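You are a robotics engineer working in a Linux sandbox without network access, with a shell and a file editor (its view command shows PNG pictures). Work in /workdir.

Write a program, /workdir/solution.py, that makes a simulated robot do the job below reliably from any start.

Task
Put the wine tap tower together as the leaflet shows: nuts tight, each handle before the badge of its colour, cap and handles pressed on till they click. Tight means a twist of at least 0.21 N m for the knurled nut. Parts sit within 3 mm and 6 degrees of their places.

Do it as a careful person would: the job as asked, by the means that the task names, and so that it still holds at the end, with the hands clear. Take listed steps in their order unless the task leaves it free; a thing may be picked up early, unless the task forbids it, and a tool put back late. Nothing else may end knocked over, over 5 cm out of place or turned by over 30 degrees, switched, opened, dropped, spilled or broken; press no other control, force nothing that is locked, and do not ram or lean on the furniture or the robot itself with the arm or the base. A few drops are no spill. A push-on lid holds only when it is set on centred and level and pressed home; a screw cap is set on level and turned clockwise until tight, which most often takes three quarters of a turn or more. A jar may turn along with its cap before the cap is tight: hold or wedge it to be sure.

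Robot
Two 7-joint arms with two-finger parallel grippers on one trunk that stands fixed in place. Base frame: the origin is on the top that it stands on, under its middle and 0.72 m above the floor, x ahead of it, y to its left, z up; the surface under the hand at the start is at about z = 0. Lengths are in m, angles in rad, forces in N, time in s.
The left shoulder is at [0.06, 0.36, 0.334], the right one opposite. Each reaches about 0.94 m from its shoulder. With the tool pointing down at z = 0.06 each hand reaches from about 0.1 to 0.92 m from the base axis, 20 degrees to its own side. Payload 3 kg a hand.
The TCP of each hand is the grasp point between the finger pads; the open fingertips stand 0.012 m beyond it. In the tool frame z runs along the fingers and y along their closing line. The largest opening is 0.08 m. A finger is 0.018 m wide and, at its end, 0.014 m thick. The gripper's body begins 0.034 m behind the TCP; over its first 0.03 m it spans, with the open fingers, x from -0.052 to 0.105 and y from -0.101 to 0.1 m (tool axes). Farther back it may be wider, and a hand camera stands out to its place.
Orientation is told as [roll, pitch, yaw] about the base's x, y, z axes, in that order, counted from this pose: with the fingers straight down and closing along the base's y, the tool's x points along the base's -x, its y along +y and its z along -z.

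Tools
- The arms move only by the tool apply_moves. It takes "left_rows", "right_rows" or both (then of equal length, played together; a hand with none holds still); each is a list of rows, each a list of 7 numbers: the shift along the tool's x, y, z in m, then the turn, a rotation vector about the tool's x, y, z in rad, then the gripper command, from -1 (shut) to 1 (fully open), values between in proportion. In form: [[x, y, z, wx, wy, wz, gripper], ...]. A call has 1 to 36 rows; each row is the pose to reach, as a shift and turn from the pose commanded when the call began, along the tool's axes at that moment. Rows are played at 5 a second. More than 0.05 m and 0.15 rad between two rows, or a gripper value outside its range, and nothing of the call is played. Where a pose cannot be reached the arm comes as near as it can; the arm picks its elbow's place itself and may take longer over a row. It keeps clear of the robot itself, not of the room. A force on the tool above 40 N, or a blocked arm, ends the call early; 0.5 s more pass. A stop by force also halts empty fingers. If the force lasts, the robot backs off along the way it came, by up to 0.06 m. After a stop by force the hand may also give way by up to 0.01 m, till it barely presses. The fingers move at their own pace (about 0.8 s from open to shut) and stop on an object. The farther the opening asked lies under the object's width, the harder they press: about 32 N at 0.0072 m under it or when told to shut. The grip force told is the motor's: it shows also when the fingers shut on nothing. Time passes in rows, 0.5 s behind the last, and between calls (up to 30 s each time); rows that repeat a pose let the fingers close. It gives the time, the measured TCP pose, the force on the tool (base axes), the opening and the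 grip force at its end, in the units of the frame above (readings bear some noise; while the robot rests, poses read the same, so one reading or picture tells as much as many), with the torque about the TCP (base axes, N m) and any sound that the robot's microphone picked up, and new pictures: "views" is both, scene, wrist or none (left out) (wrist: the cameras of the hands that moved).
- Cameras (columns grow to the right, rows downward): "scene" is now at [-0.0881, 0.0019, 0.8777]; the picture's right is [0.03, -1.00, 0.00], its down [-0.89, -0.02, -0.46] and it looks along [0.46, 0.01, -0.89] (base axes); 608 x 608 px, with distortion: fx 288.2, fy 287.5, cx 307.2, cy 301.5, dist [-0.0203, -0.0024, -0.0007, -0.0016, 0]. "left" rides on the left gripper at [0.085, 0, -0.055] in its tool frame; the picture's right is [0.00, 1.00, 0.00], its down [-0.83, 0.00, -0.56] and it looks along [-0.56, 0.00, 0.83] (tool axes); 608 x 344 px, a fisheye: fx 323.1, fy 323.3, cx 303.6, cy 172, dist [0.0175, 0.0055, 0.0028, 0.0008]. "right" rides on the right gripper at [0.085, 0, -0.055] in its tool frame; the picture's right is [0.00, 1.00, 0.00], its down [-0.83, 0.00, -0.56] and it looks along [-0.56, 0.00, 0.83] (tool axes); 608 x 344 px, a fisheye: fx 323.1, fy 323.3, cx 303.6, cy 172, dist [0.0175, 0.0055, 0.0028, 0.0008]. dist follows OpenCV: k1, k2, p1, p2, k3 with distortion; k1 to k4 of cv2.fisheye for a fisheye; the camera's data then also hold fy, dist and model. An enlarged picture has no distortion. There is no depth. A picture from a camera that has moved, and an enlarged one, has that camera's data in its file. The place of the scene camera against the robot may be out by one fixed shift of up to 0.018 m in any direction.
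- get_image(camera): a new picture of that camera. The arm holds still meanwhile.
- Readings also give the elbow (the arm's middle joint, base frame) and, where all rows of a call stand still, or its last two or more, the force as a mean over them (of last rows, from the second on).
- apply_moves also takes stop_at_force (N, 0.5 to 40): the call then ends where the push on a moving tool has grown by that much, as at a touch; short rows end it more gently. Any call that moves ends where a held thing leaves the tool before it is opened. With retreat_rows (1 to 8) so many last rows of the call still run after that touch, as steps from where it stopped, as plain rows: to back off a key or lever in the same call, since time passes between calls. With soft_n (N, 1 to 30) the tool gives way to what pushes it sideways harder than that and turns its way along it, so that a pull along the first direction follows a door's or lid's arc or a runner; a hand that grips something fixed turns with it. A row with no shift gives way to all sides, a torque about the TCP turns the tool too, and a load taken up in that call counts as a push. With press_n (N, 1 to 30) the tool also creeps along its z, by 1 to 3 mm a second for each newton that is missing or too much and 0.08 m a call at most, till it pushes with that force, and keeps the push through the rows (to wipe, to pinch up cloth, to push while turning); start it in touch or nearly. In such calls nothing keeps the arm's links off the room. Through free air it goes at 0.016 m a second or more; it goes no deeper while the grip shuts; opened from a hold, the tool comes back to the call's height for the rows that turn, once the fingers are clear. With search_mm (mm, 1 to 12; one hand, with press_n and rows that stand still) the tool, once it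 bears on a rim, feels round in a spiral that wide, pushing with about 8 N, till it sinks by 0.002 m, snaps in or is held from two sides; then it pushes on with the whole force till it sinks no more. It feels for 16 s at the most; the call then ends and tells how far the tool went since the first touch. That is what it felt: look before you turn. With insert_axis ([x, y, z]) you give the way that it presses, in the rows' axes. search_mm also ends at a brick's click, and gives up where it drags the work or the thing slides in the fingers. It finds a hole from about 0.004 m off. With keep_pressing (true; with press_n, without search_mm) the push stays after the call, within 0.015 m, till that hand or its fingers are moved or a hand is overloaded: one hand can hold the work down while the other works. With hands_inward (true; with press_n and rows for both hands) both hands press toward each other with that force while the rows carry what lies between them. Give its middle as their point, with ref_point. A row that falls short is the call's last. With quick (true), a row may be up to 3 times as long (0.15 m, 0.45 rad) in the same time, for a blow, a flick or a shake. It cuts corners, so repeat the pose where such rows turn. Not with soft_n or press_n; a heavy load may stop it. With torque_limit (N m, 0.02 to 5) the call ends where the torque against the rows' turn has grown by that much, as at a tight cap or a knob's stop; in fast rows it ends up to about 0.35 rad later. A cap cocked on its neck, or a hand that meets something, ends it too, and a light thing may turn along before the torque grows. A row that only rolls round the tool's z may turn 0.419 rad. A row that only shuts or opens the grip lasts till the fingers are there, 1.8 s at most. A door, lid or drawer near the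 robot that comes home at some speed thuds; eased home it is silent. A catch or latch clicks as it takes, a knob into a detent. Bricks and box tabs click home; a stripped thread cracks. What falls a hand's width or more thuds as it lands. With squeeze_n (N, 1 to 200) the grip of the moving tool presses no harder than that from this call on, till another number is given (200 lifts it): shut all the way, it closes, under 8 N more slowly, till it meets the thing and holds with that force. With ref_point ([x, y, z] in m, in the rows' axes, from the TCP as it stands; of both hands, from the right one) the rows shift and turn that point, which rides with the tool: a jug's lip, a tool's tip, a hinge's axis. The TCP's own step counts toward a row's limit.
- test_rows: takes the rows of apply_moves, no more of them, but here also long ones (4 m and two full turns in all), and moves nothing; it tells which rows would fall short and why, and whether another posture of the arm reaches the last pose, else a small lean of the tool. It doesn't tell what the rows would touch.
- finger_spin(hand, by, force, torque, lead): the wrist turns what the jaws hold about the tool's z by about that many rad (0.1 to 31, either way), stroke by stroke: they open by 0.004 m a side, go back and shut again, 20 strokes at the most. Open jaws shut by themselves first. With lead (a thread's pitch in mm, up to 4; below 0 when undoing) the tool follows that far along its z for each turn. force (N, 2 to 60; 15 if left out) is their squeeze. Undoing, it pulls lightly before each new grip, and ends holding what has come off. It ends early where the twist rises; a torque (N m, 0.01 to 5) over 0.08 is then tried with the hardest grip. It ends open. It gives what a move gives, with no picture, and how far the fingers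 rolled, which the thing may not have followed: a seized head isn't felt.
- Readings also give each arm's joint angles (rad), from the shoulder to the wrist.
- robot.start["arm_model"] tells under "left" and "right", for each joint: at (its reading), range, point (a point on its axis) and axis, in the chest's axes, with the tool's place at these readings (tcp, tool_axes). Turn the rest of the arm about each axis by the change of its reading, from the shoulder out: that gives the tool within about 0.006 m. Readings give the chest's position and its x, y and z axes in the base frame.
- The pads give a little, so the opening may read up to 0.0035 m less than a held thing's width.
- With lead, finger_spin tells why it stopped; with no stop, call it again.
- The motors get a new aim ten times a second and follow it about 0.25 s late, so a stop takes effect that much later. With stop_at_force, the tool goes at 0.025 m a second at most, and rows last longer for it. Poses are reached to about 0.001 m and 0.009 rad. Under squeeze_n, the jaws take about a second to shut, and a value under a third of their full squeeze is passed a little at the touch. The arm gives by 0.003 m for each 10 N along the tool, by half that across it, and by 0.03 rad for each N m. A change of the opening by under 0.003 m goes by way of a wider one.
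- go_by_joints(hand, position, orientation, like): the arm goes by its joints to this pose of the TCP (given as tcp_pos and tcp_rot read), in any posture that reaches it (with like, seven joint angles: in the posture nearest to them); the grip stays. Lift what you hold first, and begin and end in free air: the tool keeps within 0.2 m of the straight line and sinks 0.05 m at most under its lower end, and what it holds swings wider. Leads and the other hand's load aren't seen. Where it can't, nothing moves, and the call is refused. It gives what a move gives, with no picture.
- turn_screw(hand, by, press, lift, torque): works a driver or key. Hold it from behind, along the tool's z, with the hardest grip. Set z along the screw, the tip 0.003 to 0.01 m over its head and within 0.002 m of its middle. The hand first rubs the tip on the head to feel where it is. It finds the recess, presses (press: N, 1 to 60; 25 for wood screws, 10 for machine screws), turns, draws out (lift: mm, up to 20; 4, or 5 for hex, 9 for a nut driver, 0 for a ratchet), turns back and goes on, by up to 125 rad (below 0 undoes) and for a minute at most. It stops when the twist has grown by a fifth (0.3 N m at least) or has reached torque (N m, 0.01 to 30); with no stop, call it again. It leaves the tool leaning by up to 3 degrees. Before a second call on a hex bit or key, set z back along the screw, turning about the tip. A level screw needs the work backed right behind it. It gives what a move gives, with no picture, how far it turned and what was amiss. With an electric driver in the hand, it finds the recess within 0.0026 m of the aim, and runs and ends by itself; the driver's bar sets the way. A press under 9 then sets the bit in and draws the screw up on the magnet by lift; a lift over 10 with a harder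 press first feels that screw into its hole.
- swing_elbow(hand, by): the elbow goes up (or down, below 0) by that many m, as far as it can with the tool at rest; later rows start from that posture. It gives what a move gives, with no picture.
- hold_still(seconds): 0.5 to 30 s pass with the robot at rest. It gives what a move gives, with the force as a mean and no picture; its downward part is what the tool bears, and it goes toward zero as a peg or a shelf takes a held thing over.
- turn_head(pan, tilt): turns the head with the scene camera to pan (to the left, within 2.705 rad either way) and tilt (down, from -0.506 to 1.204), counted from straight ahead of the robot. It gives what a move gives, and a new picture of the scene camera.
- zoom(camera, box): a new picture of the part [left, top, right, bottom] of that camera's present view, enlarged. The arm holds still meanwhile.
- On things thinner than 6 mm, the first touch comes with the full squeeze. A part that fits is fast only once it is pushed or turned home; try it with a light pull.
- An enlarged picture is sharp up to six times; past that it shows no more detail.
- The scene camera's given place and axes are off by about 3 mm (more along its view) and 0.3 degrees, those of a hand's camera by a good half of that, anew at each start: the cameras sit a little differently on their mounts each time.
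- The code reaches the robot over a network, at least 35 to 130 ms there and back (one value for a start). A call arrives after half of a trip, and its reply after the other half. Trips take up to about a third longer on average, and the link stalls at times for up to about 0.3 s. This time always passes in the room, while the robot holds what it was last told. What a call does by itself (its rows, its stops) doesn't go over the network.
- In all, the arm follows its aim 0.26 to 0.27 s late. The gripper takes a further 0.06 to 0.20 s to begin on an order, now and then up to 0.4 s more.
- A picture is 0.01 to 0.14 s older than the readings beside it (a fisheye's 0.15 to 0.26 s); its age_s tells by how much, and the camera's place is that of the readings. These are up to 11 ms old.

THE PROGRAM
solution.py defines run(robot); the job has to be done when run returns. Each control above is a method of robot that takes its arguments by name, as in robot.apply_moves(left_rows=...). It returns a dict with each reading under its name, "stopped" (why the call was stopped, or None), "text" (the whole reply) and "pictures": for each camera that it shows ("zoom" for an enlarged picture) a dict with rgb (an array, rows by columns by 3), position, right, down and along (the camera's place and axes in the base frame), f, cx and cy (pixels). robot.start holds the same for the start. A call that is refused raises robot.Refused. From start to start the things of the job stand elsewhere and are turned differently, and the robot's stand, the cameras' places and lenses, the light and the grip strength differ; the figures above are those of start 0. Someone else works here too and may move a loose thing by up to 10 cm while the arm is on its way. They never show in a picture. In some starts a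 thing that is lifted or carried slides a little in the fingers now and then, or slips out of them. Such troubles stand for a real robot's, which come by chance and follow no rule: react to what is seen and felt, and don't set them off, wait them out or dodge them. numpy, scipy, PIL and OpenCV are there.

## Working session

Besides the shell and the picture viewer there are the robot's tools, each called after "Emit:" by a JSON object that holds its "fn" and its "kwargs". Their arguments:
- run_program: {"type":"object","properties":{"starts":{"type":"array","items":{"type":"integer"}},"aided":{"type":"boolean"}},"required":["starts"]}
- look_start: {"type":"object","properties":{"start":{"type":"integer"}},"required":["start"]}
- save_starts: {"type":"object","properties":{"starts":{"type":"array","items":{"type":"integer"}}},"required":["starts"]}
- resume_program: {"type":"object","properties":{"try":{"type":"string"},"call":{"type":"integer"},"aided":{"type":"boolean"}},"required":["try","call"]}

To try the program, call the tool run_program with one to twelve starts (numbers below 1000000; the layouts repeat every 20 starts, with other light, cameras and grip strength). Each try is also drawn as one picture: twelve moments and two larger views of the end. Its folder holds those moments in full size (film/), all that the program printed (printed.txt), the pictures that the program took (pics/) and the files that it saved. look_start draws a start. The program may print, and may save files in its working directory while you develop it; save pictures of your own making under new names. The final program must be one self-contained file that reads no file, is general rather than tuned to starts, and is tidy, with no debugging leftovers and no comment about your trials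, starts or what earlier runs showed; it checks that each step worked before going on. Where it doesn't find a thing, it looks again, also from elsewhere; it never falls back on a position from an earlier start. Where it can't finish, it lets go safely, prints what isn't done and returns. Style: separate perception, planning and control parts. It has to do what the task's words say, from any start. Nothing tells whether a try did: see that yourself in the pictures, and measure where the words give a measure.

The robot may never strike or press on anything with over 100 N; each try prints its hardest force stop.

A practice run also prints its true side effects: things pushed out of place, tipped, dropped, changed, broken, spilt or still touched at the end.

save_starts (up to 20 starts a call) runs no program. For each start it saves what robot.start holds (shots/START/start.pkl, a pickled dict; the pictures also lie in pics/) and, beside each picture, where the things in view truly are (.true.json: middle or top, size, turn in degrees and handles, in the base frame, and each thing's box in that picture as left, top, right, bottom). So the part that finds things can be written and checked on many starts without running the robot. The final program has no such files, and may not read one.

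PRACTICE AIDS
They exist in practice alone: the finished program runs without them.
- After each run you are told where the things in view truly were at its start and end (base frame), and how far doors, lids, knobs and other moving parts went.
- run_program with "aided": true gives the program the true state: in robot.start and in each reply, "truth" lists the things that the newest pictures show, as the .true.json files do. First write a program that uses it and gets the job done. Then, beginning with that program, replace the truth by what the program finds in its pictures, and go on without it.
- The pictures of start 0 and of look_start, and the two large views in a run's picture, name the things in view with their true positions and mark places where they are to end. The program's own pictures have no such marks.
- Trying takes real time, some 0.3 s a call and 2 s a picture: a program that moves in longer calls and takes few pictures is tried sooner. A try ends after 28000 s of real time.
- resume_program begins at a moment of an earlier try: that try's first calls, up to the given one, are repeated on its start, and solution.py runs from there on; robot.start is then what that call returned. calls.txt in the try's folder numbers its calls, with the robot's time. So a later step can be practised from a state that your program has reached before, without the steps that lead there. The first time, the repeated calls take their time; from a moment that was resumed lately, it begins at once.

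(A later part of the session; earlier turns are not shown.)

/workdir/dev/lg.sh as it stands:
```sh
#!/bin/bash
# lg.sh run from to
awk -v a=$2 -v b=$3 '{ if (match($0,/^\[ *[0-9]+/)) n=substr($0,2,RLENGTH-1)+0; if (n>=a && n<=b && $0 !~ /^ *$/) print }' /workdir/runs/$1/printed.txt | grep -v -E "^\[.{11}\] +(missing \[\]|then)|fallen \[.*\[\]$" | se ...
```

```bash
cd /workdir; cat src/b_vision.py
```

```text
# ======================================================================================
# Perception: pictures and the fitting of models to them
# ======================================================================================

GREYS = {"white", "steel"}
LIKE_SHADES = ({"brass", "yellow"}, {"pink", "red"}, GREYS, {"green"})


class View:
    """An undistorted picture. error: the camera's true shift and turn from its given place, in its own axes."""

    def __init__(self, picture, error, screens):
        """Each of the screens tells which points some known thing hides from an eye."""
        self.rgb = np.asarray(picture["rgb"])
        self.focus, self.centre = picture["f"], np.array([picture["cx"], picture["cy"]])
        self.given_eye = np.asarray(picture["position"], float)
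        self.given_axes = np.stack([picture["right"], picture["down"], picture["along"]], axis=1)
        self.screens = screens
        self.tone = np.log(self.rgb.astype(np.float32) + 20)
        self._edges, self._colours = {}, {}
        self.correct(error)

    def correct(self, error):
        self.eye = self.given_eye + self.given_axes @ error[:3]
        self.axes = self.given_axes @ turn(error[3:])

    def pixel(self, points):
        local = (points - self.eye) @ self.axes
        return self.centre + self.focus * local[..., :2] / np.maximum(local[..., 2:], 1e-3)

    def on_level(self, pixels, height):
        """Where the rays through these pixels come down to that height."""
        flat = (np.asarray(pixels, float) - self.centre) / self.focus
        rays = np.concatenate([flat, np.ones_like(flat[..., :1])], axis=-1) @ self.axes.T
        return self.eye + rays * (height - self.eye[2]) / np.minimum(rays[..., 2:], -0.05)

    def scale(self, point):
        """Pixels to the metre at a point."""
        return self.focus / max((point - self.eye) @ self.axes[:, 2], 1e-3)

    def shows(self, pixels, border=3):
        return ((pixels >= border) & (pixels < np.array(self.rgb.shape[1::-1]) - border)).all(axis=-1)

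    def edges(self, blur):
        """For each pixel the direction of its edge, as cosine and sine of the doubled angle; faint edges count less."""
        blur = 2 ** (round(2 * math.log2(max(blur, 1))) / 2)
        if blur not in self._edges:
            down, right = np.gradient(cv2.GaussianBlur(self.tone, (0, 0), blur) * np.float32(blur), axis=(0, 1))
            xx, yy, xy = (right * right).sum(-1), (down * down).sum(-1), (right * down).sum(-1)
            self._edges[blur] = np.stack([xx - yy, 2 * xy], axis=-1) / (xx + yy + 0.04 ** 2)[..., None]
        return self._edges[blur]

    def muted(self):
        """The same picture, in which an edge between two colours counts for much more than one between light and dark."""
        view = copy(self)
        view.tone, view._edges = self.tone - 0.8 * self.tone.mean(axis=-1, keepdims=True), {}
        return view

    def colour(self, name):
        """Which pixels have this colour."""
        if name not in self._colours:
            hsv = cv2.cvtColor(cv2.GaussianBlur(self.rgb, (0, 0), 1).astype(np.float32) / 255, cv2.COLOR_RGB2HSV)
            hue, saturation, value = (hsv[..., 0] + 90) % 360 - 90, hsv[..., 1], hsv[..., 2]
            self._colours[name] = {
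                "brass": (hue > 22) & (hue < 62) & ((saturation > 0.58) & (value > 0.1) | (hue > 41) & (saturation > 0.25) & (value > 0.6)),
                "yellow": (hue > 28) & (hue < 68) & (saturation > 0.68) & (value > 0.2),
                "green": (hue > 80) & (hue < 175) & (saturation > 0.3),
                "red": (hue > -25) & (hue < 16) & (saturation > 0.65),
                "pink": (hue > -50) & (hue < 14) & (saturation > 0.25) & (saturation <= 0.65) & (value > 0.25),
                "white": (saturation < 0.42) & (value > 0.33),
                "steel": (saturation < 0.42) & (value > 0.2),
            }[name]
        return self._colours[name]

    def look_up(self, image, pixels):
        column, row = np.moveaxis(np.round(pixels).astype(int), -1, 0)
        return image[np.clip(row, 0, image.shape[0] - 1), np.clip(column, 0, image.shape[1] - 1)]

    def screen_off(self, points):
        """From now on, what lies behind the surface that these points cover counts as hidden."""
        depth = np.full(self.rgb.shape[:2], np.inf, np.float32)
        distances = np.linalg.norm(points - self.eye, axis=1)
        pixels = self.pixel(points)
        for index in np.argsort(-distances):
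            if self.shows(pixels[index], -50):
                cv2.circle(depth, pixels[index].round().astype(int).tolist(), int(0.0045 * self.focus / distances[index]), distances[index], -1)
        depth = cv2.dilate(depth, np.ones((int(0.009 * self.focus / np.median(distances)) | 1,) * 2, np.uint8))
        self.screens.append(lambda eye, others: self.look_up(depth, self.pixel(others)) < np.linalg.norm(others - eye, axis=1) - 0.015)

    def sees(self, points):
        seen = self.shows(self.pixel(points))
        for screen in self.screens:
            seen &= ~screen(self.eye, points)
        return seen

    def outline(self, body, whole=False):
        """The points of the body's lines that are in sight (or all of them), and the lines' normals in the picture."""
        axes = frame_along(body.axis)
        local, tangents = body.kind.shape.outline((self.eye - body.foot) @ axes)
        points = body.foot + local @ axes.T
        pixels = self.pixel(points)
        strokes = self.pixel(points + 1e-4 * tangents @ axes.T) - pixels
        normals = unit(strokes[:, ::-1] * [1, -1] + 1e-12)
        lengths = np.minimum(1.3e4 * np.linalg.norm(strokes, axis=1) / self.scale(body.middle), 1)
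        evenly = np.diff(np.floor(np.cumsum(lengths)), prepend=0) > 0
        seen = evenly & (local[:, 2] >= body.sunk) & (whole or self.sees(points))
        return points[seen], normals[seen]

    def in_sight(self, body):
        """The share of the body's lines that nothing hides."""
        return self.sees(self.outline(body, whole=True)[0]).mean()

    def agreement(self, pixels, normals, blur):
        """How well edges run through these pixels as the normals say, from -1 to 1.

        Lines in a rare direction count for more, or stripes would pass for any oblong thing.
        """
        weights = dot(normals @ np.linalg.inv(normals.T @ normals / len(normals) + 0.1 * np.eye(2)), normals)
        wanted = weights * np.stack([normals[:, 0] ** 2 - normals[:, 1] ** 2, 2 * normals[:, 0] * normals[:, 1]], axis=1)
        return np.einsum("...nk,nk->...", self.look_up(self.edges(blur), pixels), wanted) / weights.sum()

    def coloured(self, body, shifts=np.zeros(2)):
        """The share of the body, moved by so many pixels, that shows its colour."""
        core = body.kind.shape.core
        points = body.place(core[core[:, 2] >= body.sunk])
        return self.look_up(self.colour(body.kind.colour), self.pixel(points) + shifts[..., None, :]).mean(axis=-1)

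    def mottle(self, body):
        """How much the brightness differs within the body."""
        points = body.place(body.kind.shape.core)
        tones = self.look_up(self.tone, self.pixel(points[self.sees(points)])).mean(axis=-1)
        return np.subtract(*np.percentile(tones, [85, 15])) if len(tones) > 15 else math.inf

    def spill(self, body):
        """The share of a thin band round the body that shows its colour, too."""
        points, normals = self.outline(body)
        aside = 0.0012 * normals @ self.axes[:, :2].T
        band = np.concatenate([points + aside, points - aside])[::3]
        band = band[~body.hides(self.eye, band + 0.02 * unit(band - self.eye))]
        return self.look_up(self.colour(body.kind.colour), self.pixel(band)).sum() / (len(band) + 1)

    def trace(self, body, reach):
        """Pairs points of the body's lines with the edges that lie within reach of them."""
        points, normals = self.outline(body)
        reach = max(reach * self.scale(body.middle), 2.5)
        steps = np.linspace(-1.5 * reach, 1.5 * reach, 49)
        pixels = self.pixel(points)
        if not len(points):
            return points, normals, pixels
        lines = pixels[:, None] + normals[:, None] * steps[:, None]
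        sideways = normals[:, None, ::-1] * [1, -1]
        tones = sum(cv2.remap(self.rgb, (lines + side * sideways).astype(np.float32), None, cv2.INTER_LINEAR,
                              borderMode=cv2.BORDER_REPLICATE).astype(np.float32) for side in (-2, -1, 0, 1, 2)) / 5
        pitch = steps[1] - steps[0]
        smooth = max(1.5, 0.8 / pitch)
        slope = np.linalg.norm(gaussian_filter1d(tones, smooth, axis=1, order=1), axis=-1) * smooth
        contrast = slope / (gaussian_filter1d(tones.mean(axis=-1), smooth, axis=1) + 30)
        left, middle, right = slope[:, :-2], slope[:, 1:-1], slope[:, 2:]
        merit = ((middle >= left) & (middle > right)) * np.sqrt(contrast[:, 1:-1]) * np.exp(-(steps[1:-1] / reach) ** 2)
        rows, best = np.arange(len(points)), merit.argmax(axis=1)
        left, middle, right = left[rows, best], middle[rows, best], right[rows, best]
        offset = steps[best + 1] + pitch * np.clip(0.5 * (left - right) / (left - 2 * middle + right - 1e-9), -1, 1)
        found = (merit[rows, best] > 0) & (contrast[rows, best + 1] > 0.02) & (np.abs(offset) < reach)
        return points[found], normals[found], (pixels + normals * offset[:, None])[found]

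    def misfit(self, points, normals, pixels):
        """How far points lie from their edges, in metres."""
        return ((self.pixel(points) - pixels) * normals).sum(axis=1) * ((points - self.eye) @ self.axes[:, 2]) / self.focus


def rate(body, views):
    """How well the pictures bear out that the body is there, from about 0 to 1."""
    total, count = 0.0, 0
    for view in views:
        points, normals = view.outline(body)
        if len(points) > 15:
            total += len(points) * view.agreement(view.pixel(points), normals, 0.0003 * view.scale(body.middle))
            count += len(points)
    return float(total / max(count, 1))


def best_shift(body, views, shifts, step):
    """The body, moved by that one of the shifts which suits the pictures best. step: how far apart the shifts lie."""
    total = np.zeros(len(shifts))
    for view in views:
        points, normals = view.outline(body)
        if len(points) > 15:
            few = slice(None, None, math.ceil(len(points) / 120))
            total += view.agreement(view.pixel(points[few] + shifts[:, None]), normals[few], 0.5 * step * view.scale(body.middle))
    return replace(body.moved(shifts[total.argmax()]), score=total.max() / len(views))


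def solve(misfits, doubt, tolerance):
    """The change that brings the misfits down. doubt: how large each of its numbers is likely to be."""
    def residuals(change):
        errors = misfits(change * doubt) / tolerance
        return np.concatenate([np.sign(errors) * np.sqrt(np.log1p(errors ** 2)) * 0.35, change])
    return least_squares(residuals, np.zeros(len(doubt)), max_nfev=15).x * doubt


def refine(body, views, doubt, axes=np.eye(3), pivot=None, reaches=(0.0012, 0.0007, 0.0004, 0.0003)):
    """Fits the body to the edges. doubt: how far it may be shifted along, and turned about, the given axes."""
    pivot = body.middle if pivot is None else pivot
    fitted, change = body, np.zeros(6)
    for reach in reaches:
        traces = [view.trace(fitted, reach) for view in views]
        if sum(len(points) for points, _, _ in traces) < 10:
            break
        back = turn(axes @ change[3:])
        traces = [((points - pivot - axes @ change[:3]) @ back, *rest) for points, *rest in traces]

        def misfits(trial):
            rotation, origin = turn(axes @ trial[3:]), pivot + axes @ trial[:3]
            return np.concatenate([view.misfit(origin + points @ rotation.T, *rest) for view, (points, *rest) in zip(views, traces)])

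        change = solve(misfits, np.array(doubt), reach / 4)
        fitted = body.moved(axes @ change[:3], turn(axes @ change[3:]), pivot)
    return replace(fitted, score=rate(fitted, views))


def calibrate(views, body, camera_doubt, body_doubt):
    """Finds a camera's error, and the body's place, from its pictures of that one upright body."""
    sightings = [refine(best_shift(body, [view], grid(span(0.012, 0.0005), span(0.012, 0.0005), [0]), 0.0005), [view],
                        [0.002, 0.002, 0.002, 1e-6, 1e-6, 1e-6]) for view in views]
    traces = [(view, view.trace(seen, 0.0003), seen.foot) for view, seen in zip(views, sightings) if seen.score > 0.45]
    if len(traces) < 4:
        raise Trouble(f"the hand's camera does not find the {body.kind.name}")

    def misfits(change):
        for view in views:
            view.correct(change[:6])
        return np.concatenate([view.misfit(points - foot + body.foot + change[6:], *rest) for view, (points, *rest), foot in traces])

    doubt = np.array([*camera_doubt, *body_doubt])
    change = least_squares(lambda trial: np.concatenate([misfits(trial * doubt) / 0.0003, trial]), np.zeros(9), loss="soft_l1").x * doubt
    if np.median(np.abs(misfits(change))) > 0.0003:
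        raise Trouble("the pictures of the hand's camera do not agree")
    return change[:6], body.moved(change[6:])


def sweep(view, model, least, traces=None):
    """All places in the picture, at the model's height and attitude, where it may be; the best first.

    traces: points of the table that have changed. If they are given, the model has to cover some of them, whatever its colour.
    """
    cell, height = 0.04, model.middle[2]
    rows, columns = view.rgb.shape[:2]
    corners = view.on_level(grid([0, columns], [0, rows]), height)
    low, high = np.maximum(corners.min(axis=0), -0.9), np.minimum(corners.max(axis=0), 0.9)
    leeway = model.kind.leeway
    found = []
    for x, y in grid(np.arange(low[0], high[0] + cell, cell), np.arange(low[1], high[1] + cell, cell)):
        body = model.moved(np.array([x, y, height]) - model.middle)
        origin, scale = view.pixel(body.middle), view.scale(body.middle)
        if not view.shows(origin, -cell * scale / 2) or traces is not None and traces.query([x, y])[0] > leeway + 0.7 * cell:
            continue
        step = max(0.001, 1 / scale)
        shifts = grid(span(cell / 2, step), span(cell / 2, step), [0])
        slides = view.pixel(body.middle + shifts) - origin
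        likely = view.shows(origin + slides, body.kind.shape.radius * scale)
        if traces is not None:
            likely &= traces.query(shifts[:, :2] + [x, y], distance_upper_bound=leeway)[0] < leeway
        if traces is None or body.kind.colour not in GREYS:
            if not view.look_up(view.colour(body.kind.colour), origin + 1.5 * slides[::7]).any():
                continue
            likely &= view.coloured(body, slides) > 0.4
        likely &= view.sees(body.foot + shifts) | view.sees(body.tip + shifts)
        if likely.any():
            points, normals = view.outline(body, whole=True)
            few = slice(None, None, math.ceil(len(points) / 90))
            scores = view.agreement(view.pixel(points[few]) + slides[likely, None], normals[few], 0.5 * step * scale)
            shifts = shifts[likely]
            while scores.max() > least:
                best = shifts[scores.argmax()]
                found.append(replace(body.moved(best), score=scores.max()))
                scores[np.linalg.norm(shifts - best, axis=1) < 0.015] = 0
    return apart(found)


def apart(bodies):
    """The best of the bodies, without those that are only poorer sightings of the same things."""
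    kept = []
    for body in sorted(bodies, key=lambda body: -body.score):
        if not any(same_thing(body, other) for other in kept):
            kept.append(body)
    return kept


def same_thing(one, other):
    a, b = (np.linspace(body.foot, body.tip, 7)[:, :2] for body in (one, other))
    gaps = np.linalg.norm(a[:, None] - b, axis=-1)
    if not any({one.kind.colour, other.kind.colour} <= shades for shades in LIKE_SHADES):
        return max(gaps.min(axis=0).max(), gaps.min(axis=1).max()) < 0.012
    small, large = sorted(body.kind.shape.radius for body in (one, other))
    if gaps.min() > 0.8 * (large + min(small, 0.008)):
        return False
    return gaps.min() < 0.008 or min(one.score, other.score) < 0.7 or max(one.share_in(other), other.share_in(one)) > 0.04
```

```bash
cd /workdir; for a in "10 753 780" "11 299 375" "1 168 205" "19 220 250" "13 345 380" "19 155 190"; do set -- $a; echo "== $a"; bash dev/lg.sh 035_start$1 $2 $3 170 | grep -v -E "inhand|feel F|mounted" | head -22; done
```

```text
== 10 753 780
753 FORCED washer [0.33 0.41 0.19]
754 > heard: thud
  the washer slipped out of the fingers
760 survey [([300.4 394.4] 0.07)]
767 missing ['washer'] 6s
767 choose Seat washer left [0.311 0.441 0.022 0.    0.4  ] st 0.004 lean 0.40 skew 0.00 cr 0.0 above cost 1.77 2.2s
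773 again washer [308.6 440.4 12.7] tilt 0.0 sc 0.96 | err [-0.4 0.4 0.7] tt 0 moved [-1.2 -0.6 2.3]
== 11 299 375
299 FORCED washer [0.26 0.34 0.29]
300 > heard: thud
300 miss left [-69.2 109.2 -26.9] [0.618 0.009] goal [ 0.334  0.233  0.318 -0.623  0.59 ] rows 1 T 1.0 [-0.44 -0.72  0.47  2.74  0.21  1.67 -0.22]
  the washer slipped out of the fingers
306 survey [([277.0 336.3] 0.08) ([234.3 439.7] 0.08)]
319 fallen ['washer'] 8s ['washer [302.9 335.8 12.7] tilt 0.0 sc 0.96 | err [-0.1 -0.2 0.7] tt 0' 'washer [286.4 324.6 19.3] tilt 89.9 sc 0.91 | err [-0.6 -0.4 1.3] tt 90
319 + washer [286.4 324.6 19.3] tilt 89.9 sc 0.91 | err [-0.6 -0.4 1.3] tt 90
319 choose Seat washer None 0.1s
319 choose Siding washer None 0.6s
319 choose thorough Siding washer left [0.287 0.325 0.027 0.077 0.35 ] st 0.004 lean -1.22 skew 0.88 cr 1.0 slanting cost 5.72 10.8s
  the washer is moved to a free place first
326 again washer [286.0 325.3 18.2] tilt 89.8 sc 0.83 | err [-1.0 0.3 0.2] tt 90 moved [-0.4 0.7 -1.1]
340 feel True tcp [555.4 -263.4 15.0] foot [556.3 -258.5 8.4] F [-0.4 0.7 0.8] w 0.0078
347 survey [([557.5 -260.7] 0.08) ([297.6 332.8] 0.09)]
362 fallen ['washer'] 6s ['washer [563.9 -256.4 10.0] tilt 89.4 sc 0.92 | err [-0.1 0.6 0.0] tt 90']
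362 fallen ['washer'] 7s ['washer [308.5 338.2 11.5] tilt 0.0 sc 1.06 | err [-0.5 -0.8 -0.5] tt 0']
362 + washer [308.5 338.2 11.5] tilt 0.0 sc 1.06 | err [-0.5 -0.8 -0.5] tt 0
362 + washer [563.9 -256.4 10.0] tilt 89.4 sc 0.92 | err [-0.1 0.6 0.0] tt 90
362 choose Seat washer right [0.308 0.338 0.021 0.    0.   ] st 0.004 lean 0.00 skew 0.00 cr 0.0 above cost 2.35 1.5s
370 again washer [308.3 338.6 11.9] tilt 0.0 sc 0.94 | err [-0.7 -0.4 -0.1] tt 0 moved [-0.2 0.4 0.4]
== 1 168 205
168 FORCED washer [0.25 0.32 0.07]
  the washer slipped out of the fingers
177 survey [([266.7 294.4] 0.07)]
184 missing ['washer'] 7s
184 choose Seat washer right [0.301 0.337 0.022 0.    0.1  ] st 0.004 lean 0.10 skew 0.00 cr 0.0 above cost 2.67 2.1s
192 again washer [301.0 337.5 12.5] tilt 0.0 sc 0.95 | err [-0.0 0.5 0.5] tt 0 moved [-0.2 0.7 0.7]
== 19 220 250
220 FORCED washer [0.28 0.4  0.06]
  the washer slipped out of the fingers
228 survey [([278.9 404.1] 0.07)]
235 missing ['lever' 'washer'] 8s
235 choose Seat washer left [0.265 0.292 0.032 0.4   0.6  ] st 0.004 lean 0.60 skew 0.00 cr 0.0 above cost 1.72 3.7s
241 again washer [264.2 292.2 20.5] tilt 0.0 sc 0.95 | err [0.2 0.2 0.5] tt 0 moved [0.3 0.5 0.5]
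247 barred left [0.265 0.292 0.21  0.399 0.602] [-0.63 -0.68  0.77  2.86  0.6   1.5   0.01] from [0.265 0.292 0.069 0.399 0.602] [-1.44  0.23  1.46  2.94  0.06  0.72  0.4
248 barred left [0.265 0.327 0.21  0.399 0.602] [-0.82 -0.73  0.85  2.86  0.58  1.53 -0.13] from [0.265 0.327 0.069 0.4   0.6  ] [-1.56  0.19  1.47  2.94  0.02  0.75  0.3
== 13 345 380
345 FORCED lever [0.36 0.39 0.28]
346 > heard: thud thud
  the lever slipped out of the fingers
352 survey [([359.4 405.2] 0.07) ([236.5 444.9] 0.07)]
365 missing ['lever'] 16s
365 choose Seat lever left [0.344 0.449 0.059 0.    0.2  ] st 0.048 lean 0.20 skew 0.00 cr 0.0 above cost 1.15 4.3s
371 again lever [343.1 448.0 38.2] tilt 0.0 sc 0.94 | err [-0.9 0.0 0.2] tt 0 moved [-0.6 -0.5 -0.6]
== 19 155 190
155 FORCED lever [0.4  0.29 0.34]
156 > heard: thud
156 miss left [-10.6 194.8 -6.4] [0.095 0.013] goal [ 0.415  0.099  0.347 -0.148  0.271] rows 1 T 1.0 [-0.3  -0.48  0.42  2.45  0.19  1.43 -0.06]
  the lever slipped out of the fingers
162 survey [([366.7 330.6] 0.1) ([232.5 454.5] 0.11) ([72.1 418.3] 0.08)]
175 fallen ['lever'] 12s ['lever [343.8 396.2 36.4] tilt 0.0 sc 0.93 | err [-0.2 0.2 -1.6] tt 0' 'lever [343.4 291.1 36.9] tilt 0.0 sc 0.88 | err [0.4 0.1 -1.1] tt 0']
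175 missing ['lever'] 25s
175 choose Seat lever left [0.344 0.396 0.057 0.2   0.3  ] st 0.048 lean 0.30 skew 0.00 cr 0.0 above cost 1.32 5.6s
181 again lever [344.0 396.2 38.1] tilt 0.0 sc 0.89 | err [-0.0 0.2 0.1] tt 0 moved [0.1 -0.0 1.6]
```

```bash
cd /workdir; cat dev/plan.py; cat dev/why.py; cat src/a_models.py | sed -n 1,345p
```

```text
"""offline: feasibility of recovery grasps on the drop samples"""
exec(open('/workdir/dev/fall.py').read())
from multiprocessing import Pool
S=samples(); R=pickle.load(open('/workdir/dev/fe.pkl','rb'))
def kind_of(n):
    for k,v in (('lever',LEVER),('washer',WASHER),('nut',NUT)):
        if k in n: return v
    return HANDLES[n.split()[0]] if 'handle' in n else None
def true_body(t,seen=()):
    k=kind_of(t['name']); c=np.array(t['centre']); a=math.radians(t['tilt']); h=math.radians(t['yaw']-90)
    b=Body(k,c-UP*k.shape.height/2,score=1)
    if t['tilt']<4: b.sunk=k.sunk; return b
    if True:
        m=[s for s in seen if s.kind is k and np.linalg.norm(s.middle-c)<0.012]
        if m: h=math.atan2(m[0].axis[1],m[0].axis[0])+math.pi*(k is WASHER and t['tilt']>90)
        elif k is WASHER: h=math.atan2(c[1]-min((0.292,0.344,0.396,0.448),key=lambda y:abs(y-c[1])),c[0]-0.264)
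    return b.tilted(np.array([math.sin(a)*math.cos(h),math.sin(a)*math.sin(h),math.cos(a)])).facing(UP)
TOWER=Tower([Body(TAP,np.array([0.334,y,0.204])) for y in (0.182,0.094,0.006,-0.082)],Body(COLUMN,np.array([0.434,0.05,0.232])),list(COLOURS))
if not os.path.exists('/workdir/dev/lf.pkl'):
    L={}
    for n in HS:
        v=full_view(n,1.0); v.eye=v.eye+HS[n]; L[n]=find_leaflet(v); print(n,L[n][0],math.atan2(-L[n][1][0,1],L[n][1][1,1]))
    pickle.dump(L,open('/workdir/dev/lf.pkl','wb'))
LF=pickle.load(open('/workdir/dev/lf.pkl','rb'))
class A:
    def __init__(s,h): s.name=h; s.reach=RE[h]; s.stance=RE[h].rest
ARMS={h:A(h) for h in RE}
def scene(s,alone=True):
    n=int(s['id'].split('.')[0]); w=World(RE,np.array([-0.088,0,0.878])); w.set_tower(TOWER); w.set_leaflet(*LF[n])
    first=next(x for x in S if x['id'].split('.')[0]==str(n))['before']
    cap=Body(CAP,np.array([0.402,-0.25,0.009]),sunk=CAP.sunk,score=1)
    w.loose=[true_body(t) for t in first if kind_of(t['name'])]+[cap]; w.add_holders(TOWER)
    seen=[unflat(b) for b,_ in R[s['id']][0]]; t=s['truth']
    if s['kind'] is CAP:
        if not seen: return w,None
        part=seen[0]
    else:
        if not t or not 0<t['centre'][2]<0.12: return w,None
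        part=true_body(t,seen); part.sunk=0
    order=[CAP,LEVER,WASHER,NUT]
    near=lambda t,l:any(o['name']==t['name'] and np.linalg.norm(np.array(t['centre'])-o['centre'])<0.004 for o in l)
    rest=[true_body(x) for x in s['now'] if kind_of(x['name']) and near(x,first)]
    gone={CAP:(),LEVER:(LEVER,),WASHER:(LEVER,WASHER),NUT:(LEVER,WASHER,NUT)}.get(s['kind'],KINDS)
    rest=[b for b in rest if b.kind not in gone]
    w.loose=[b for b in rest if np.linalg.norm(b.middle-part.middle)>0.004]+[part]
    return w,part
def seat_for(w,kind,n):
    rim=TOWER.taps[n].foot
    if kind is CAP: r=TOWER.column.foot; return Seat(CAP,r+CAP.seat*UP,r,CAP.sunk)
    w.mounted=[Body(CAP,TOWER.column.foot+CAP.seat*UP)]+[Body(LEVER,t.foot+LEVER.seat*UP) for i,t in enumerate(TOWER.taps) if kind is not LEVER or i<n]
    if kind.shape is HANDLE_SHAPE: w.mounted+=[Body(kind,t.foot+kind.seat*UP) for i,t in enumerate(TOWER.taps) if i!=n]
    if kind is LEVER: return Seat(kind,rim+kind.seat*UP,rim,0.021)
    return Seat(kind,rim+kind.seat*UP,rim+0.037*UP)
def show(g): return 'None' if g is None else f'{g.hand[0]} {g.pose[3:].round(2)} op {g.opening:.3f} by {mm((g.end-g.pose)[:2])} c {g.cost:.1f}' if isinstance(g,Drag) else f"{g.hand[0]} st {g.station*1000:.0f} {g.pose[3:].round(2)} lean {upright_pitch(g.load):.2f} skew {abs(g.load.axis[1]):.2f} w {g.width*1000:.0f} {g.approach}{' cramped' if g.cramped else ''} c {g.cost:.1f}"
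def work(i):
    s=S[i]; w,part=scene(s)
    if part is None: return
    t=time.process_time(); k=part.kind
    seat=seat_for(w,k,COLOURS.index(k.colour) if k.colour in COLOURS else 3)
    g=choose_grasp([part],seat,w,ARMS,[]); how='direct'
    if g is None:
        sd=Siding(w.free_places(part.middle)); g=clearing_move(part,w,ARMS,[],0); how='NONE' if g is None else 'drag' if isinstance(g,Drag) else 'aside' if g.part is part else 'neighbour'
        if isinstance(g,Grasp): how+=f' unrest {sd.unrest(g.load,sd.best_pitch(g.load)):.2f}'
    return s['id'],k.name[-6:],how,np.round(part.middle,3),round(math.degrees(part.tilt)),round(math.degrees(math.atan2(part.axis[1],part.axis[0]))),show(g),round(time.process_time()-t)
if len(sys.argv)<2 or sys.argv[1]!='lib':
    with Pool(2) as P: O=[o for o in P.map(work,[i for i,s in enumerate(S) if len(sys.argv)<2 or s['id'] in sys.argv[1:]],1) if o]
    for o in sorted(O,key=lambda o:(o[1],o[2])):
        if o[2]!='direct' or o[4]>30 and len(sys.argv)>1: print(*o)
    from collections import Counter
    print(Counter((o[1],o[2].split()[0]) for o in O),np.mean([o[-1] for o in O]))
import sys; IDS=sys.argv[1:]; sys.argv=['x','lib']
exec(open('/workdir/dev/hard.py').read())
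def get(id):
    if '.' not in id: return case(int(id))
    w,part=scene(next(s for s in S if s['id']==id)); k=part.kind
    return w,part,seat_for(w,k,COLOURS.index(k.colour) if k.colour in COLOURS else 3)
def why(id):
    w,part,seat=get(id); sd=Siding(w.free_places(part.middle)); out=[f'{id} {part.kind.name} {mm(part.middle)}']
    for name,moves in (('grasps',list(grasps(part,sd,w.obstacles(without=part),True))),('drags',list(drags(part,w.obstacles(without=part),True)))):
        ok=[(h,m,st) for h in ARMS for ob in [w.obstacles(h)] for m in moves for st in ARMS[h].reach.stances(m.way,ob)[:1]]
        free=[(h,m) for h in ARMS for m in moves if ARMS[h].reach.stances(m.way,cKDTree([[9,9,9]]))]
        out.append(f'  {name} {len(moves)} kin {len(free)} stance {len(ok)} ways {len(ways_out(part,w.obstacles(without=part)))}')
        if moves: P=np.array([m.pose[3:] for m in moves]); out.append(f'    yaw {sorted(set(P[:,0].round(1).tolist()))} pitch {P[:,1].min():.2f}..{P[:,1].max():.2f}')
        for h,m,st in ok[::max(1,len(ok)//4)][:4]:
            m.hand=h; out.append('    '+show(m)+f' j {st.joints.round(1)} route {len((r:=Router(ARMS[h].reach,m.opening,w.obstacles(h))).route(ARMS[h].stance,st) or [])} {len(r.known)} {mm(r.ends[1][1])}')
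    return '\n'.join(out)
if IDS!=['lib']:
    with Pool(2) as P:
        for o in P.imap(why,IDS): print(o,flush=True)
"""Puts the wine tap tower together in the order of its leaflet.

The file has five parts: models of the things, perception, planning, control and the job.
Lengths are in metres, profiles of round things in millimetres.
"""
import heapq
import math
from copy import copy
from dataclasses import dataclass, field, replace
from functools import lru_cache, partial
from itertools import product, takewhile
from operator import itemgetter

import cv2
import numpy as np
from scipy.ndimage import gaussian_filter1d
from scipy.optimize import least_squares, linear_sum_assignment
from scipy.spatial import cKDTree
from scipy.spatial.transform import Rotation

UP = np.array([0.0, 0.0, 1.0])
PERMUTATIONS = np.cross(np.eye(3)[:, None], np.eye(3))


class Trouble(Exception):
    """A step did not work out."""


class Hopeless(Exception):
    """A step cannot be done, and trying again is of no use."""


def unit(vector):
    return vector / np.linalg.norm(vector, axis=-1, keepdims=True)


def dot(a, b):
    return (a * b).sum(axis=-1, keepdims=True)


def cross(a, b):
    """Like numpy's, but much quicker for small arrays."""
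    return np.einsum("ijk,...j,...k->...i", PERMUTATIONS, a, b)


def swung(vector, axis, angle):
    """A vector turned about an axis that stands square to it."""
    return np.cos(angle) * vector + np.sin(angle) * cross(axis, vector)


def wrapped(angle):
    return (angle + math.pi) % (2 * math.pi) - math.pi


def turn(rotation_vector):
    return Rotation.from_rotvec(rotation_vector).as_matrix()


def frame_along(axis):
    """Some right-handed axes, as columns, whose z is the given axis."""
    x = unit(cross(np.eye(3)[np.argmin(np.abs(axis))], axis))
    return np.stack([x, cross(axis, x), axis], axis=1)


def span(reach, step):
    count = int(round(reach / step))
    return np.arange(-count, count + 1) * step


def grid(*axes):
    return np.stack(np.meshgrid(*axes, indexing="ij"), axis=-1).reshape(-1, len(axes))


def circle(radius, height, angles):
    return np.stack([radius * np.cos(angles), radius * np.sin(angles), np.full_like(angles, height)], axis=1)


def headings(count, tilt):
    return circle(math.sin(tilt), math.cos(tilt), np.arange(count) * 2 * math.pi / count)


def level_gap(a, b):
    return math.hypot(a[0] - b[0], a[1] - b[1])


# ======================================================================================
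# Models of the things
# ======================================================================================

def skin(profile, spacing):
    """Points all over the surface that a profile sweeps round the z axis."""
    rings = []
    for corner, side in zip(profile, np.roll(profile, -1, axis=0) - profile):
        for share in np.arange(0, 1, spacing / np.linalg.norm(side)):
            radius, height = corner + share * side
            count = max(1, math.ceil(2 * math.pi * radius / spacing))
            rings.append(circle(radius, height, np.arange(count) * 2 * math.pi / count))
    return np.concatenate(rings)


class Shape:
    """A turned body. Its profile (radius, height) runs from the foot outward, up and back in."""

    CELL = 0.0002
    SPACING = 0.0012

    def __init__(self, profile, creases, knurl=None):
        """creases: the corners of the profile that show as a line even inside the silhouette. knurl: the side that has ribs."""
        self.profile = np.array(profile, float) / 1000
        self.creases, self.knurl = creases, knurl
        self.radius, self.height = self.profile.max(axis=0)
        self.sides = np.roll(self.profile, -1, axis=0) - self.profile
        self.normals = unit(self.sides[:, ::-1] * [1, -1])
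        section = np.zeros((round(self.height / self.CELL) + 2, round(self.radius / self.CELL) + 2), np.uint8)
        cv2.fillPoly(section, [np.round(self.profile / self.CELL).astype(np.int32)], 1)
        self.section = cv2.erode(section, np.ones((3, 3), np.uint8)).astype(bool)
        cloud = np.random.default_rng(0).uniform([-self.radius, -self.radius, 0], [self.radius, self.radius, self.height], (4000, 3))
        self.core = cloud[self.contains(cloud)][:60]
        self.skin = skin(self.profile, max(0.003, self.radius / 6))

    def contains(self, points):
        row = np.round(points[..., 2] / self.CELL).astype(int)
        column = np.round(np.hypot(points[..., 0], points[..., 1]) / self.CELL).astype(int)
        within = (row >= 0) & (row < self.section.shape[0]) & (column < self.section.shape[1])
        return within & self.section[row * within, column * within]

    def outline(self, eye):
        """The points of the lines that an eye sees on the body, and the lines' directions there."""
        distance, bearing = math.hypot(eye[0], eye[1]) + 1e-9, math.atan2(eye[1], eye[0])
        points, tangents = [], []
        for index, (radius, height) in enumerate(self.profile):
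            side, normal = self.sides[index], self.normals[index]
            if radius > 0:
                count = math.ceil(2 * math.pi * radius / self.SPACING)
                angles = np.arange(count) * 2 * math.pi / count
                sight = np.stack([distance * np.cos(angles - bearing) - radius, np.full(count, eye[2] - height)], axis=1)
                before, after = sight @ self.normals[index - 1] > 0, sight @ normal > 0
                angles = angles[before | after if index in self.creases else before ^ after]
                points.append(circle(radius, height, angles))
                tangents.append(circle(1.0, 0.0, angles + math.pi / 2))
            if abs(normal[0]) > 1e-6 and radius + abs(side[0]) > 0:
                cosine = (radius - normal[1] * (eye[2] - height) / normal[0]) / distance
                count = round(np.linalg.norm(side) / self.SPACING)
                if abs(cosine) < 1 and count:
                    along = self.profile[index] + (np.arange(count)[:, None] + 0.5) / count * side
                    ribs = span(0.6, 0.4) if index == self.knurl and distance > 2 * abs(eye[2] - height) else ()
                    for angle in bearing + np.array([math.acos(cosine), -math.acos(cosine), *ribs]):
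                        plane = np.array([[math.cos(angle), math.sin(angle), 0], UP])
                        points.append(along @ plane)
                        tangents.append(np.tile(unit(side) @ plane, (count, 1)))
        points, tangents = np.concatenate(points), np.concatenate(tangents)
        steps = np.geomspace(0.0008, self.height + 2 * self.radius, 40)
        hidden = self.contains(points[:, None] + unit(eye - points)[:, None] * steps[:, None]).any(axis=1)
        return points[~hidden], tangents[~hidden]


class Rim:
    """The flat, ring-shaped end of a tube; its foot is the middle of that ring."""

    height = 0.0

    def __init__(self, *radii):
        self.radius = max(radii) / 1000
        angles = np.linspace(0, 2 * math.pi, 60, endpoint=False)
        self.lines = (np.concatenate([circle(radius / 1000, 0.0, angles) for radius in radii]),
                      np.concatenate([circle(1.0, 0.0, angles + math.pi / 2) for _ in radii]))
        self.core = circle(np.mean(radii) / 1000, 0.0, angles[::3])

    def outline(self, _eye):
        return self.lines


@dataclass(frozen=True, eq=False)
class Kind:
    name: str
    shape: Shape
    colour: str
    count: int = 1
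    grips: tuple = ()           # where along its axis the pads may take it; the first is for a part that stands, one below zero for its plug
    grip_width: float = 0.0     # at the first of them
    play: float = 0.011         # how much wider than the part the fingers are opened
    seat: float = 0.0           # the height of its foot over the rim that it is put on
    sunk: float = 0.0           # how much of its foot its holder hides
    bore: float = 0.0           # the height at which its hole for the lever begins
    clicks: bool = False
    rests: tuple = ()           # the tilts in which it may lie after a fall, each with the number of headings to tell apart

    @property
    def long(self):
        return self.shape.height > 4 * self.shape.radius

    @property
    def leeway(self):
        """How far from its middle a part may show in a picture of the table."""
        return 0.005 + self.shape.height / 2


COLOURS = ("green", "yellow", "pink", "red")
LEVER = Kind("lever", Shape([(0, 0), (5.8, 0), (7.5, 2), (7.5, 9), (6.7, 10.3), (6.7, 12.7), (7.4, 14), (7.4, 22), (4.15, 22),
                             (4.15, 57.4), (3, 59), (0, 59)], creases=(7, 10)),
             "brass", count=4, grips=(0.048, 0.038, 0.011), grip_width=0.008, seat=-0.022, sunk=0.015, rests=((0.75, 16), (1.6, 32)))
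WASHER = Kind("washer", Shape([(5.4, 0), (9.7, 0), (10.15, 0.5), (10.15, 7.5), (9.7, 8), (5.4, 8), (4.6, 7.2), (4.6, 0.8)],
                              creases=(3, 4, 5, 6)),
              "white", count=4, grips=(0.004,), grip_width=0.020, play=0.0075, rests=((0.5, 6), (1.0, 10), (1.57, 13)))
NUT = Kind("nut", Shape([(11.3, 0), (15, 0), (16, 1), (16, 19), (13, 22), (4.95, 22), (4.95, 19), (11.3, 19)],
                        creases=(0, 4, 5), knurl=2),
           "steel", count=4, grips=(0.021, 0.011, 0.003), grip_width=0.0315, play=0.0075, seat=-0.003, bore=0.019,
           rests=((0.45, 6), (1.57, 24), (2.7, 6), (3.14, 1)))
CAP = Kind("cap", Shape([(0, 0), (32, 0), (34.4, 3), (34.4, 11), (39, 11), (39, 14), (26, 20), (12, 21.6), (7, 22), (7, 25),
                         (11.9, 27.8), (11.9, 39), (9, 42), (0, 42)], creases=(5, 12)),
           "steel", grips=(0.035, -0.003), grip_width=0.024, seat=-0.011, sunk=0.012, clicks=True,
           rests=((0.18, 6), (0.4, 12), (2.3, 16), (3.14, 1)))
HANDLE_SHAPE = Shape([(0, 0), (8.85, 0), (8.85, 9), (8.85, 20), (11, 42), (12.15, 60), (12.65, 69), (11.35, 75.3), (6.4, 79), (0, 80)],
                     creases=(2,))
HANDLES = {colour: Kind(f"{colour} handle", HANDLE_SHAPE, colour, grips=(0.065, 0.048, 0.030), grip_width=0.0245, seat=0.017,
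                        sunk=0.010, clicks=True, rests=((1.52, 32),)) for colour in COLOURS}
KINDS = (CAP, LEVER, WASHER, NUT, *HANDLES.values())
TAP = Kind("tap", Rim(11.0, 8.93), "steel")
COLUMN = Kind("column", Rim(38.0, 35.0), "steel")

TAP_HEIGHT, TAP_SPACING = 0.204, 0.088
COLUMN_HEIGHT, COLUMN_SETBACK = 0.232, 0.100
BADGE_HEIGHT, BADGE_SETBACK = 0.211, 0.056
TRAY_HEIGHT = 0.008
LEAFLET_WIDTH, LEAFLET_LENGTH, LEAFLET_LEAN = 0.426, 0.302, 0.55
THREAD_LEAD, THREAD_LENGTH = 0.002, 0.006


@dataclass(eq=False)
class Body:
    """A thing of some kind at some place."""
    kind: Kind
    foot: np.ndarray
    axis: np.ndarray = field(default_factory=UP.copy)
    sunk: float = 0.0
    score: float = 0.0

    def at(self, height):
        return self.foot + height * self.axis

    @property
    def middle(self):
        return self.at(self.kind.shape.height / 2)

    @property
    def tip(self):
        return self.at(self.kind.shape.height)

    @property
    def tilt(self):
        return math.acos(np.clip(self.axis[2], -1, 1))

    @property
    def skin(self):
        return self.place(self.kind.shape.skin)

    @property
    def lowest(self):
        return self.foot[2] + (self.kind.shape.profile @ [-math.sin(self.tilt), self.axis[2]]).min()

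    @property
    def highest(self):
        return self.foot[2] + (self.kind.shape.profile @ [math.sin(self.tilt), self.axis[2]]).max()

    def place(self, points):
        return self.foot + points @ frame_along(self.axis).T

    def hides(self, eye, points):
        steps = np.arange(0.0005, 0.07, 0.001)[:, None]
        return self.kind.shape.contains((points[:, None] + unit(eye - points)[:, None] * steps - self.foot) @ frame_along(self.axis)).any(axis=1)

    def share_in(self, other):
        """How much of it would be inside the other body."""
        return other.kind.shape.contains((self.place(self.kind.shape.core) - other.foot) @ frame_along(other.axis)).mean()

    def moved(self, shift, rotation=np.eye(3), pivot=np.zeros(3)):
        return replace(self, foot=pivot + shift + rotation @ (self.foot - pivot), axis=rotation @ self.axis)

    def tilted(self, axis):
        """Turned about its middle."""
        return replace(self, foot=self.middle - axis * self.kind.shape.height / 2, axis=axis)

    def facing(self, direction):
        """A washer has two like ends: it is told with the one as its tip that points more nearly this way."""
        return self.tilted(-self.axis) if self.kind is WASHER and self.axis @ direction < 0 else self


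@dataclass
class Tower:
    taps: list          # from left to right
    column: Body
    colours: list       # of the badge behind each tap

    @property
    def axes(self):
        """Columns: toward its back, toward its left, up."""
        left = unit((self.taps[0].foot - self.taps[-1].foot) * [1, 1, 0])
        return np.stack([cross(left, UP), left, UP], axis=1)


# A pose of a hand is [x, y, z, yaw, pitch]. Its fingers always close along a level line, and a
# pitch above zero raises its camera.

def tool_axes(pose):
    cy, sy, cp, sp = math.cos(pose[3]), math.sin(pose[3]), math.cos(pose[4]), math.sin(pose[4])
    return np.array([[-cy * cp, -sy, -cy * sp], [-sy * cp, cy, -sy * sp], [sp, 0, -cp]])


def shifted(pose, shift):
    return pose + [*shift, 0, 0]


def offset(pose, origin):
    """What has to be added to the origin to give the pose, the shorter way round."""
    return np.concatenate([pose[:3] - origin[:3], wrapped(pose[3:] - origin[3:])])


@lru_cache
def hand_blocks(opening):
    """The half of the hand with y above zero, in tool axes: lower corners and upper corners. The finger comes first."""
    inner = opening / 2
    blocks = np.array([[(-0.009, inner, -0.007), (0.009, inner + 0.014, 0.012)],
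                       [(-0.010, inner + 0.005, -0.016), (0.010, inner + 0.021, -0.007)],
                       [(-0.011, inner + 0.002, -0.034), (0.011, inner + 0.026, -0.016)],
                       [(-0.022, 0, -0.050), (0.022, 0.106, -0.031)],
                       [(-0.033, 0, -0.106), (0.033, 0.106, -0.050)],
                       [(-0.055, 0, -0.084), (-0.029, 0.019, -0.039)],
                       [(0.069, 0, -0.084), (0.111, 0.016, -0.042)],
                       [(0.028, 0, -0.097), (0.080, 0.010, -0.058)],
                       [(-0.046, 0, -0.150), (0.046, 0.032, -0.106)],
                       [(-0.035, 0, -0.150), (0.035, 0.058, -0.106)],
                       [(-0.026, 0, -0.138), (0.026, 0.092, -0.106)]])
    return blocks[:, 0], blocks[:, 1]


def hand_depth(pitch):
    """How far below the tool's point the hand ends. All but the fingertips count as somewhat larger, to keep them off the table."""
    low, high = hand_blocks(0.0)
    depths = high[:, 2] * math.cos(pitch) - (low if pitch > 0 else high)[:, 0] * math.sin(pitch)
    return max(depths[0], depths[1:].max() + 0.002)
```

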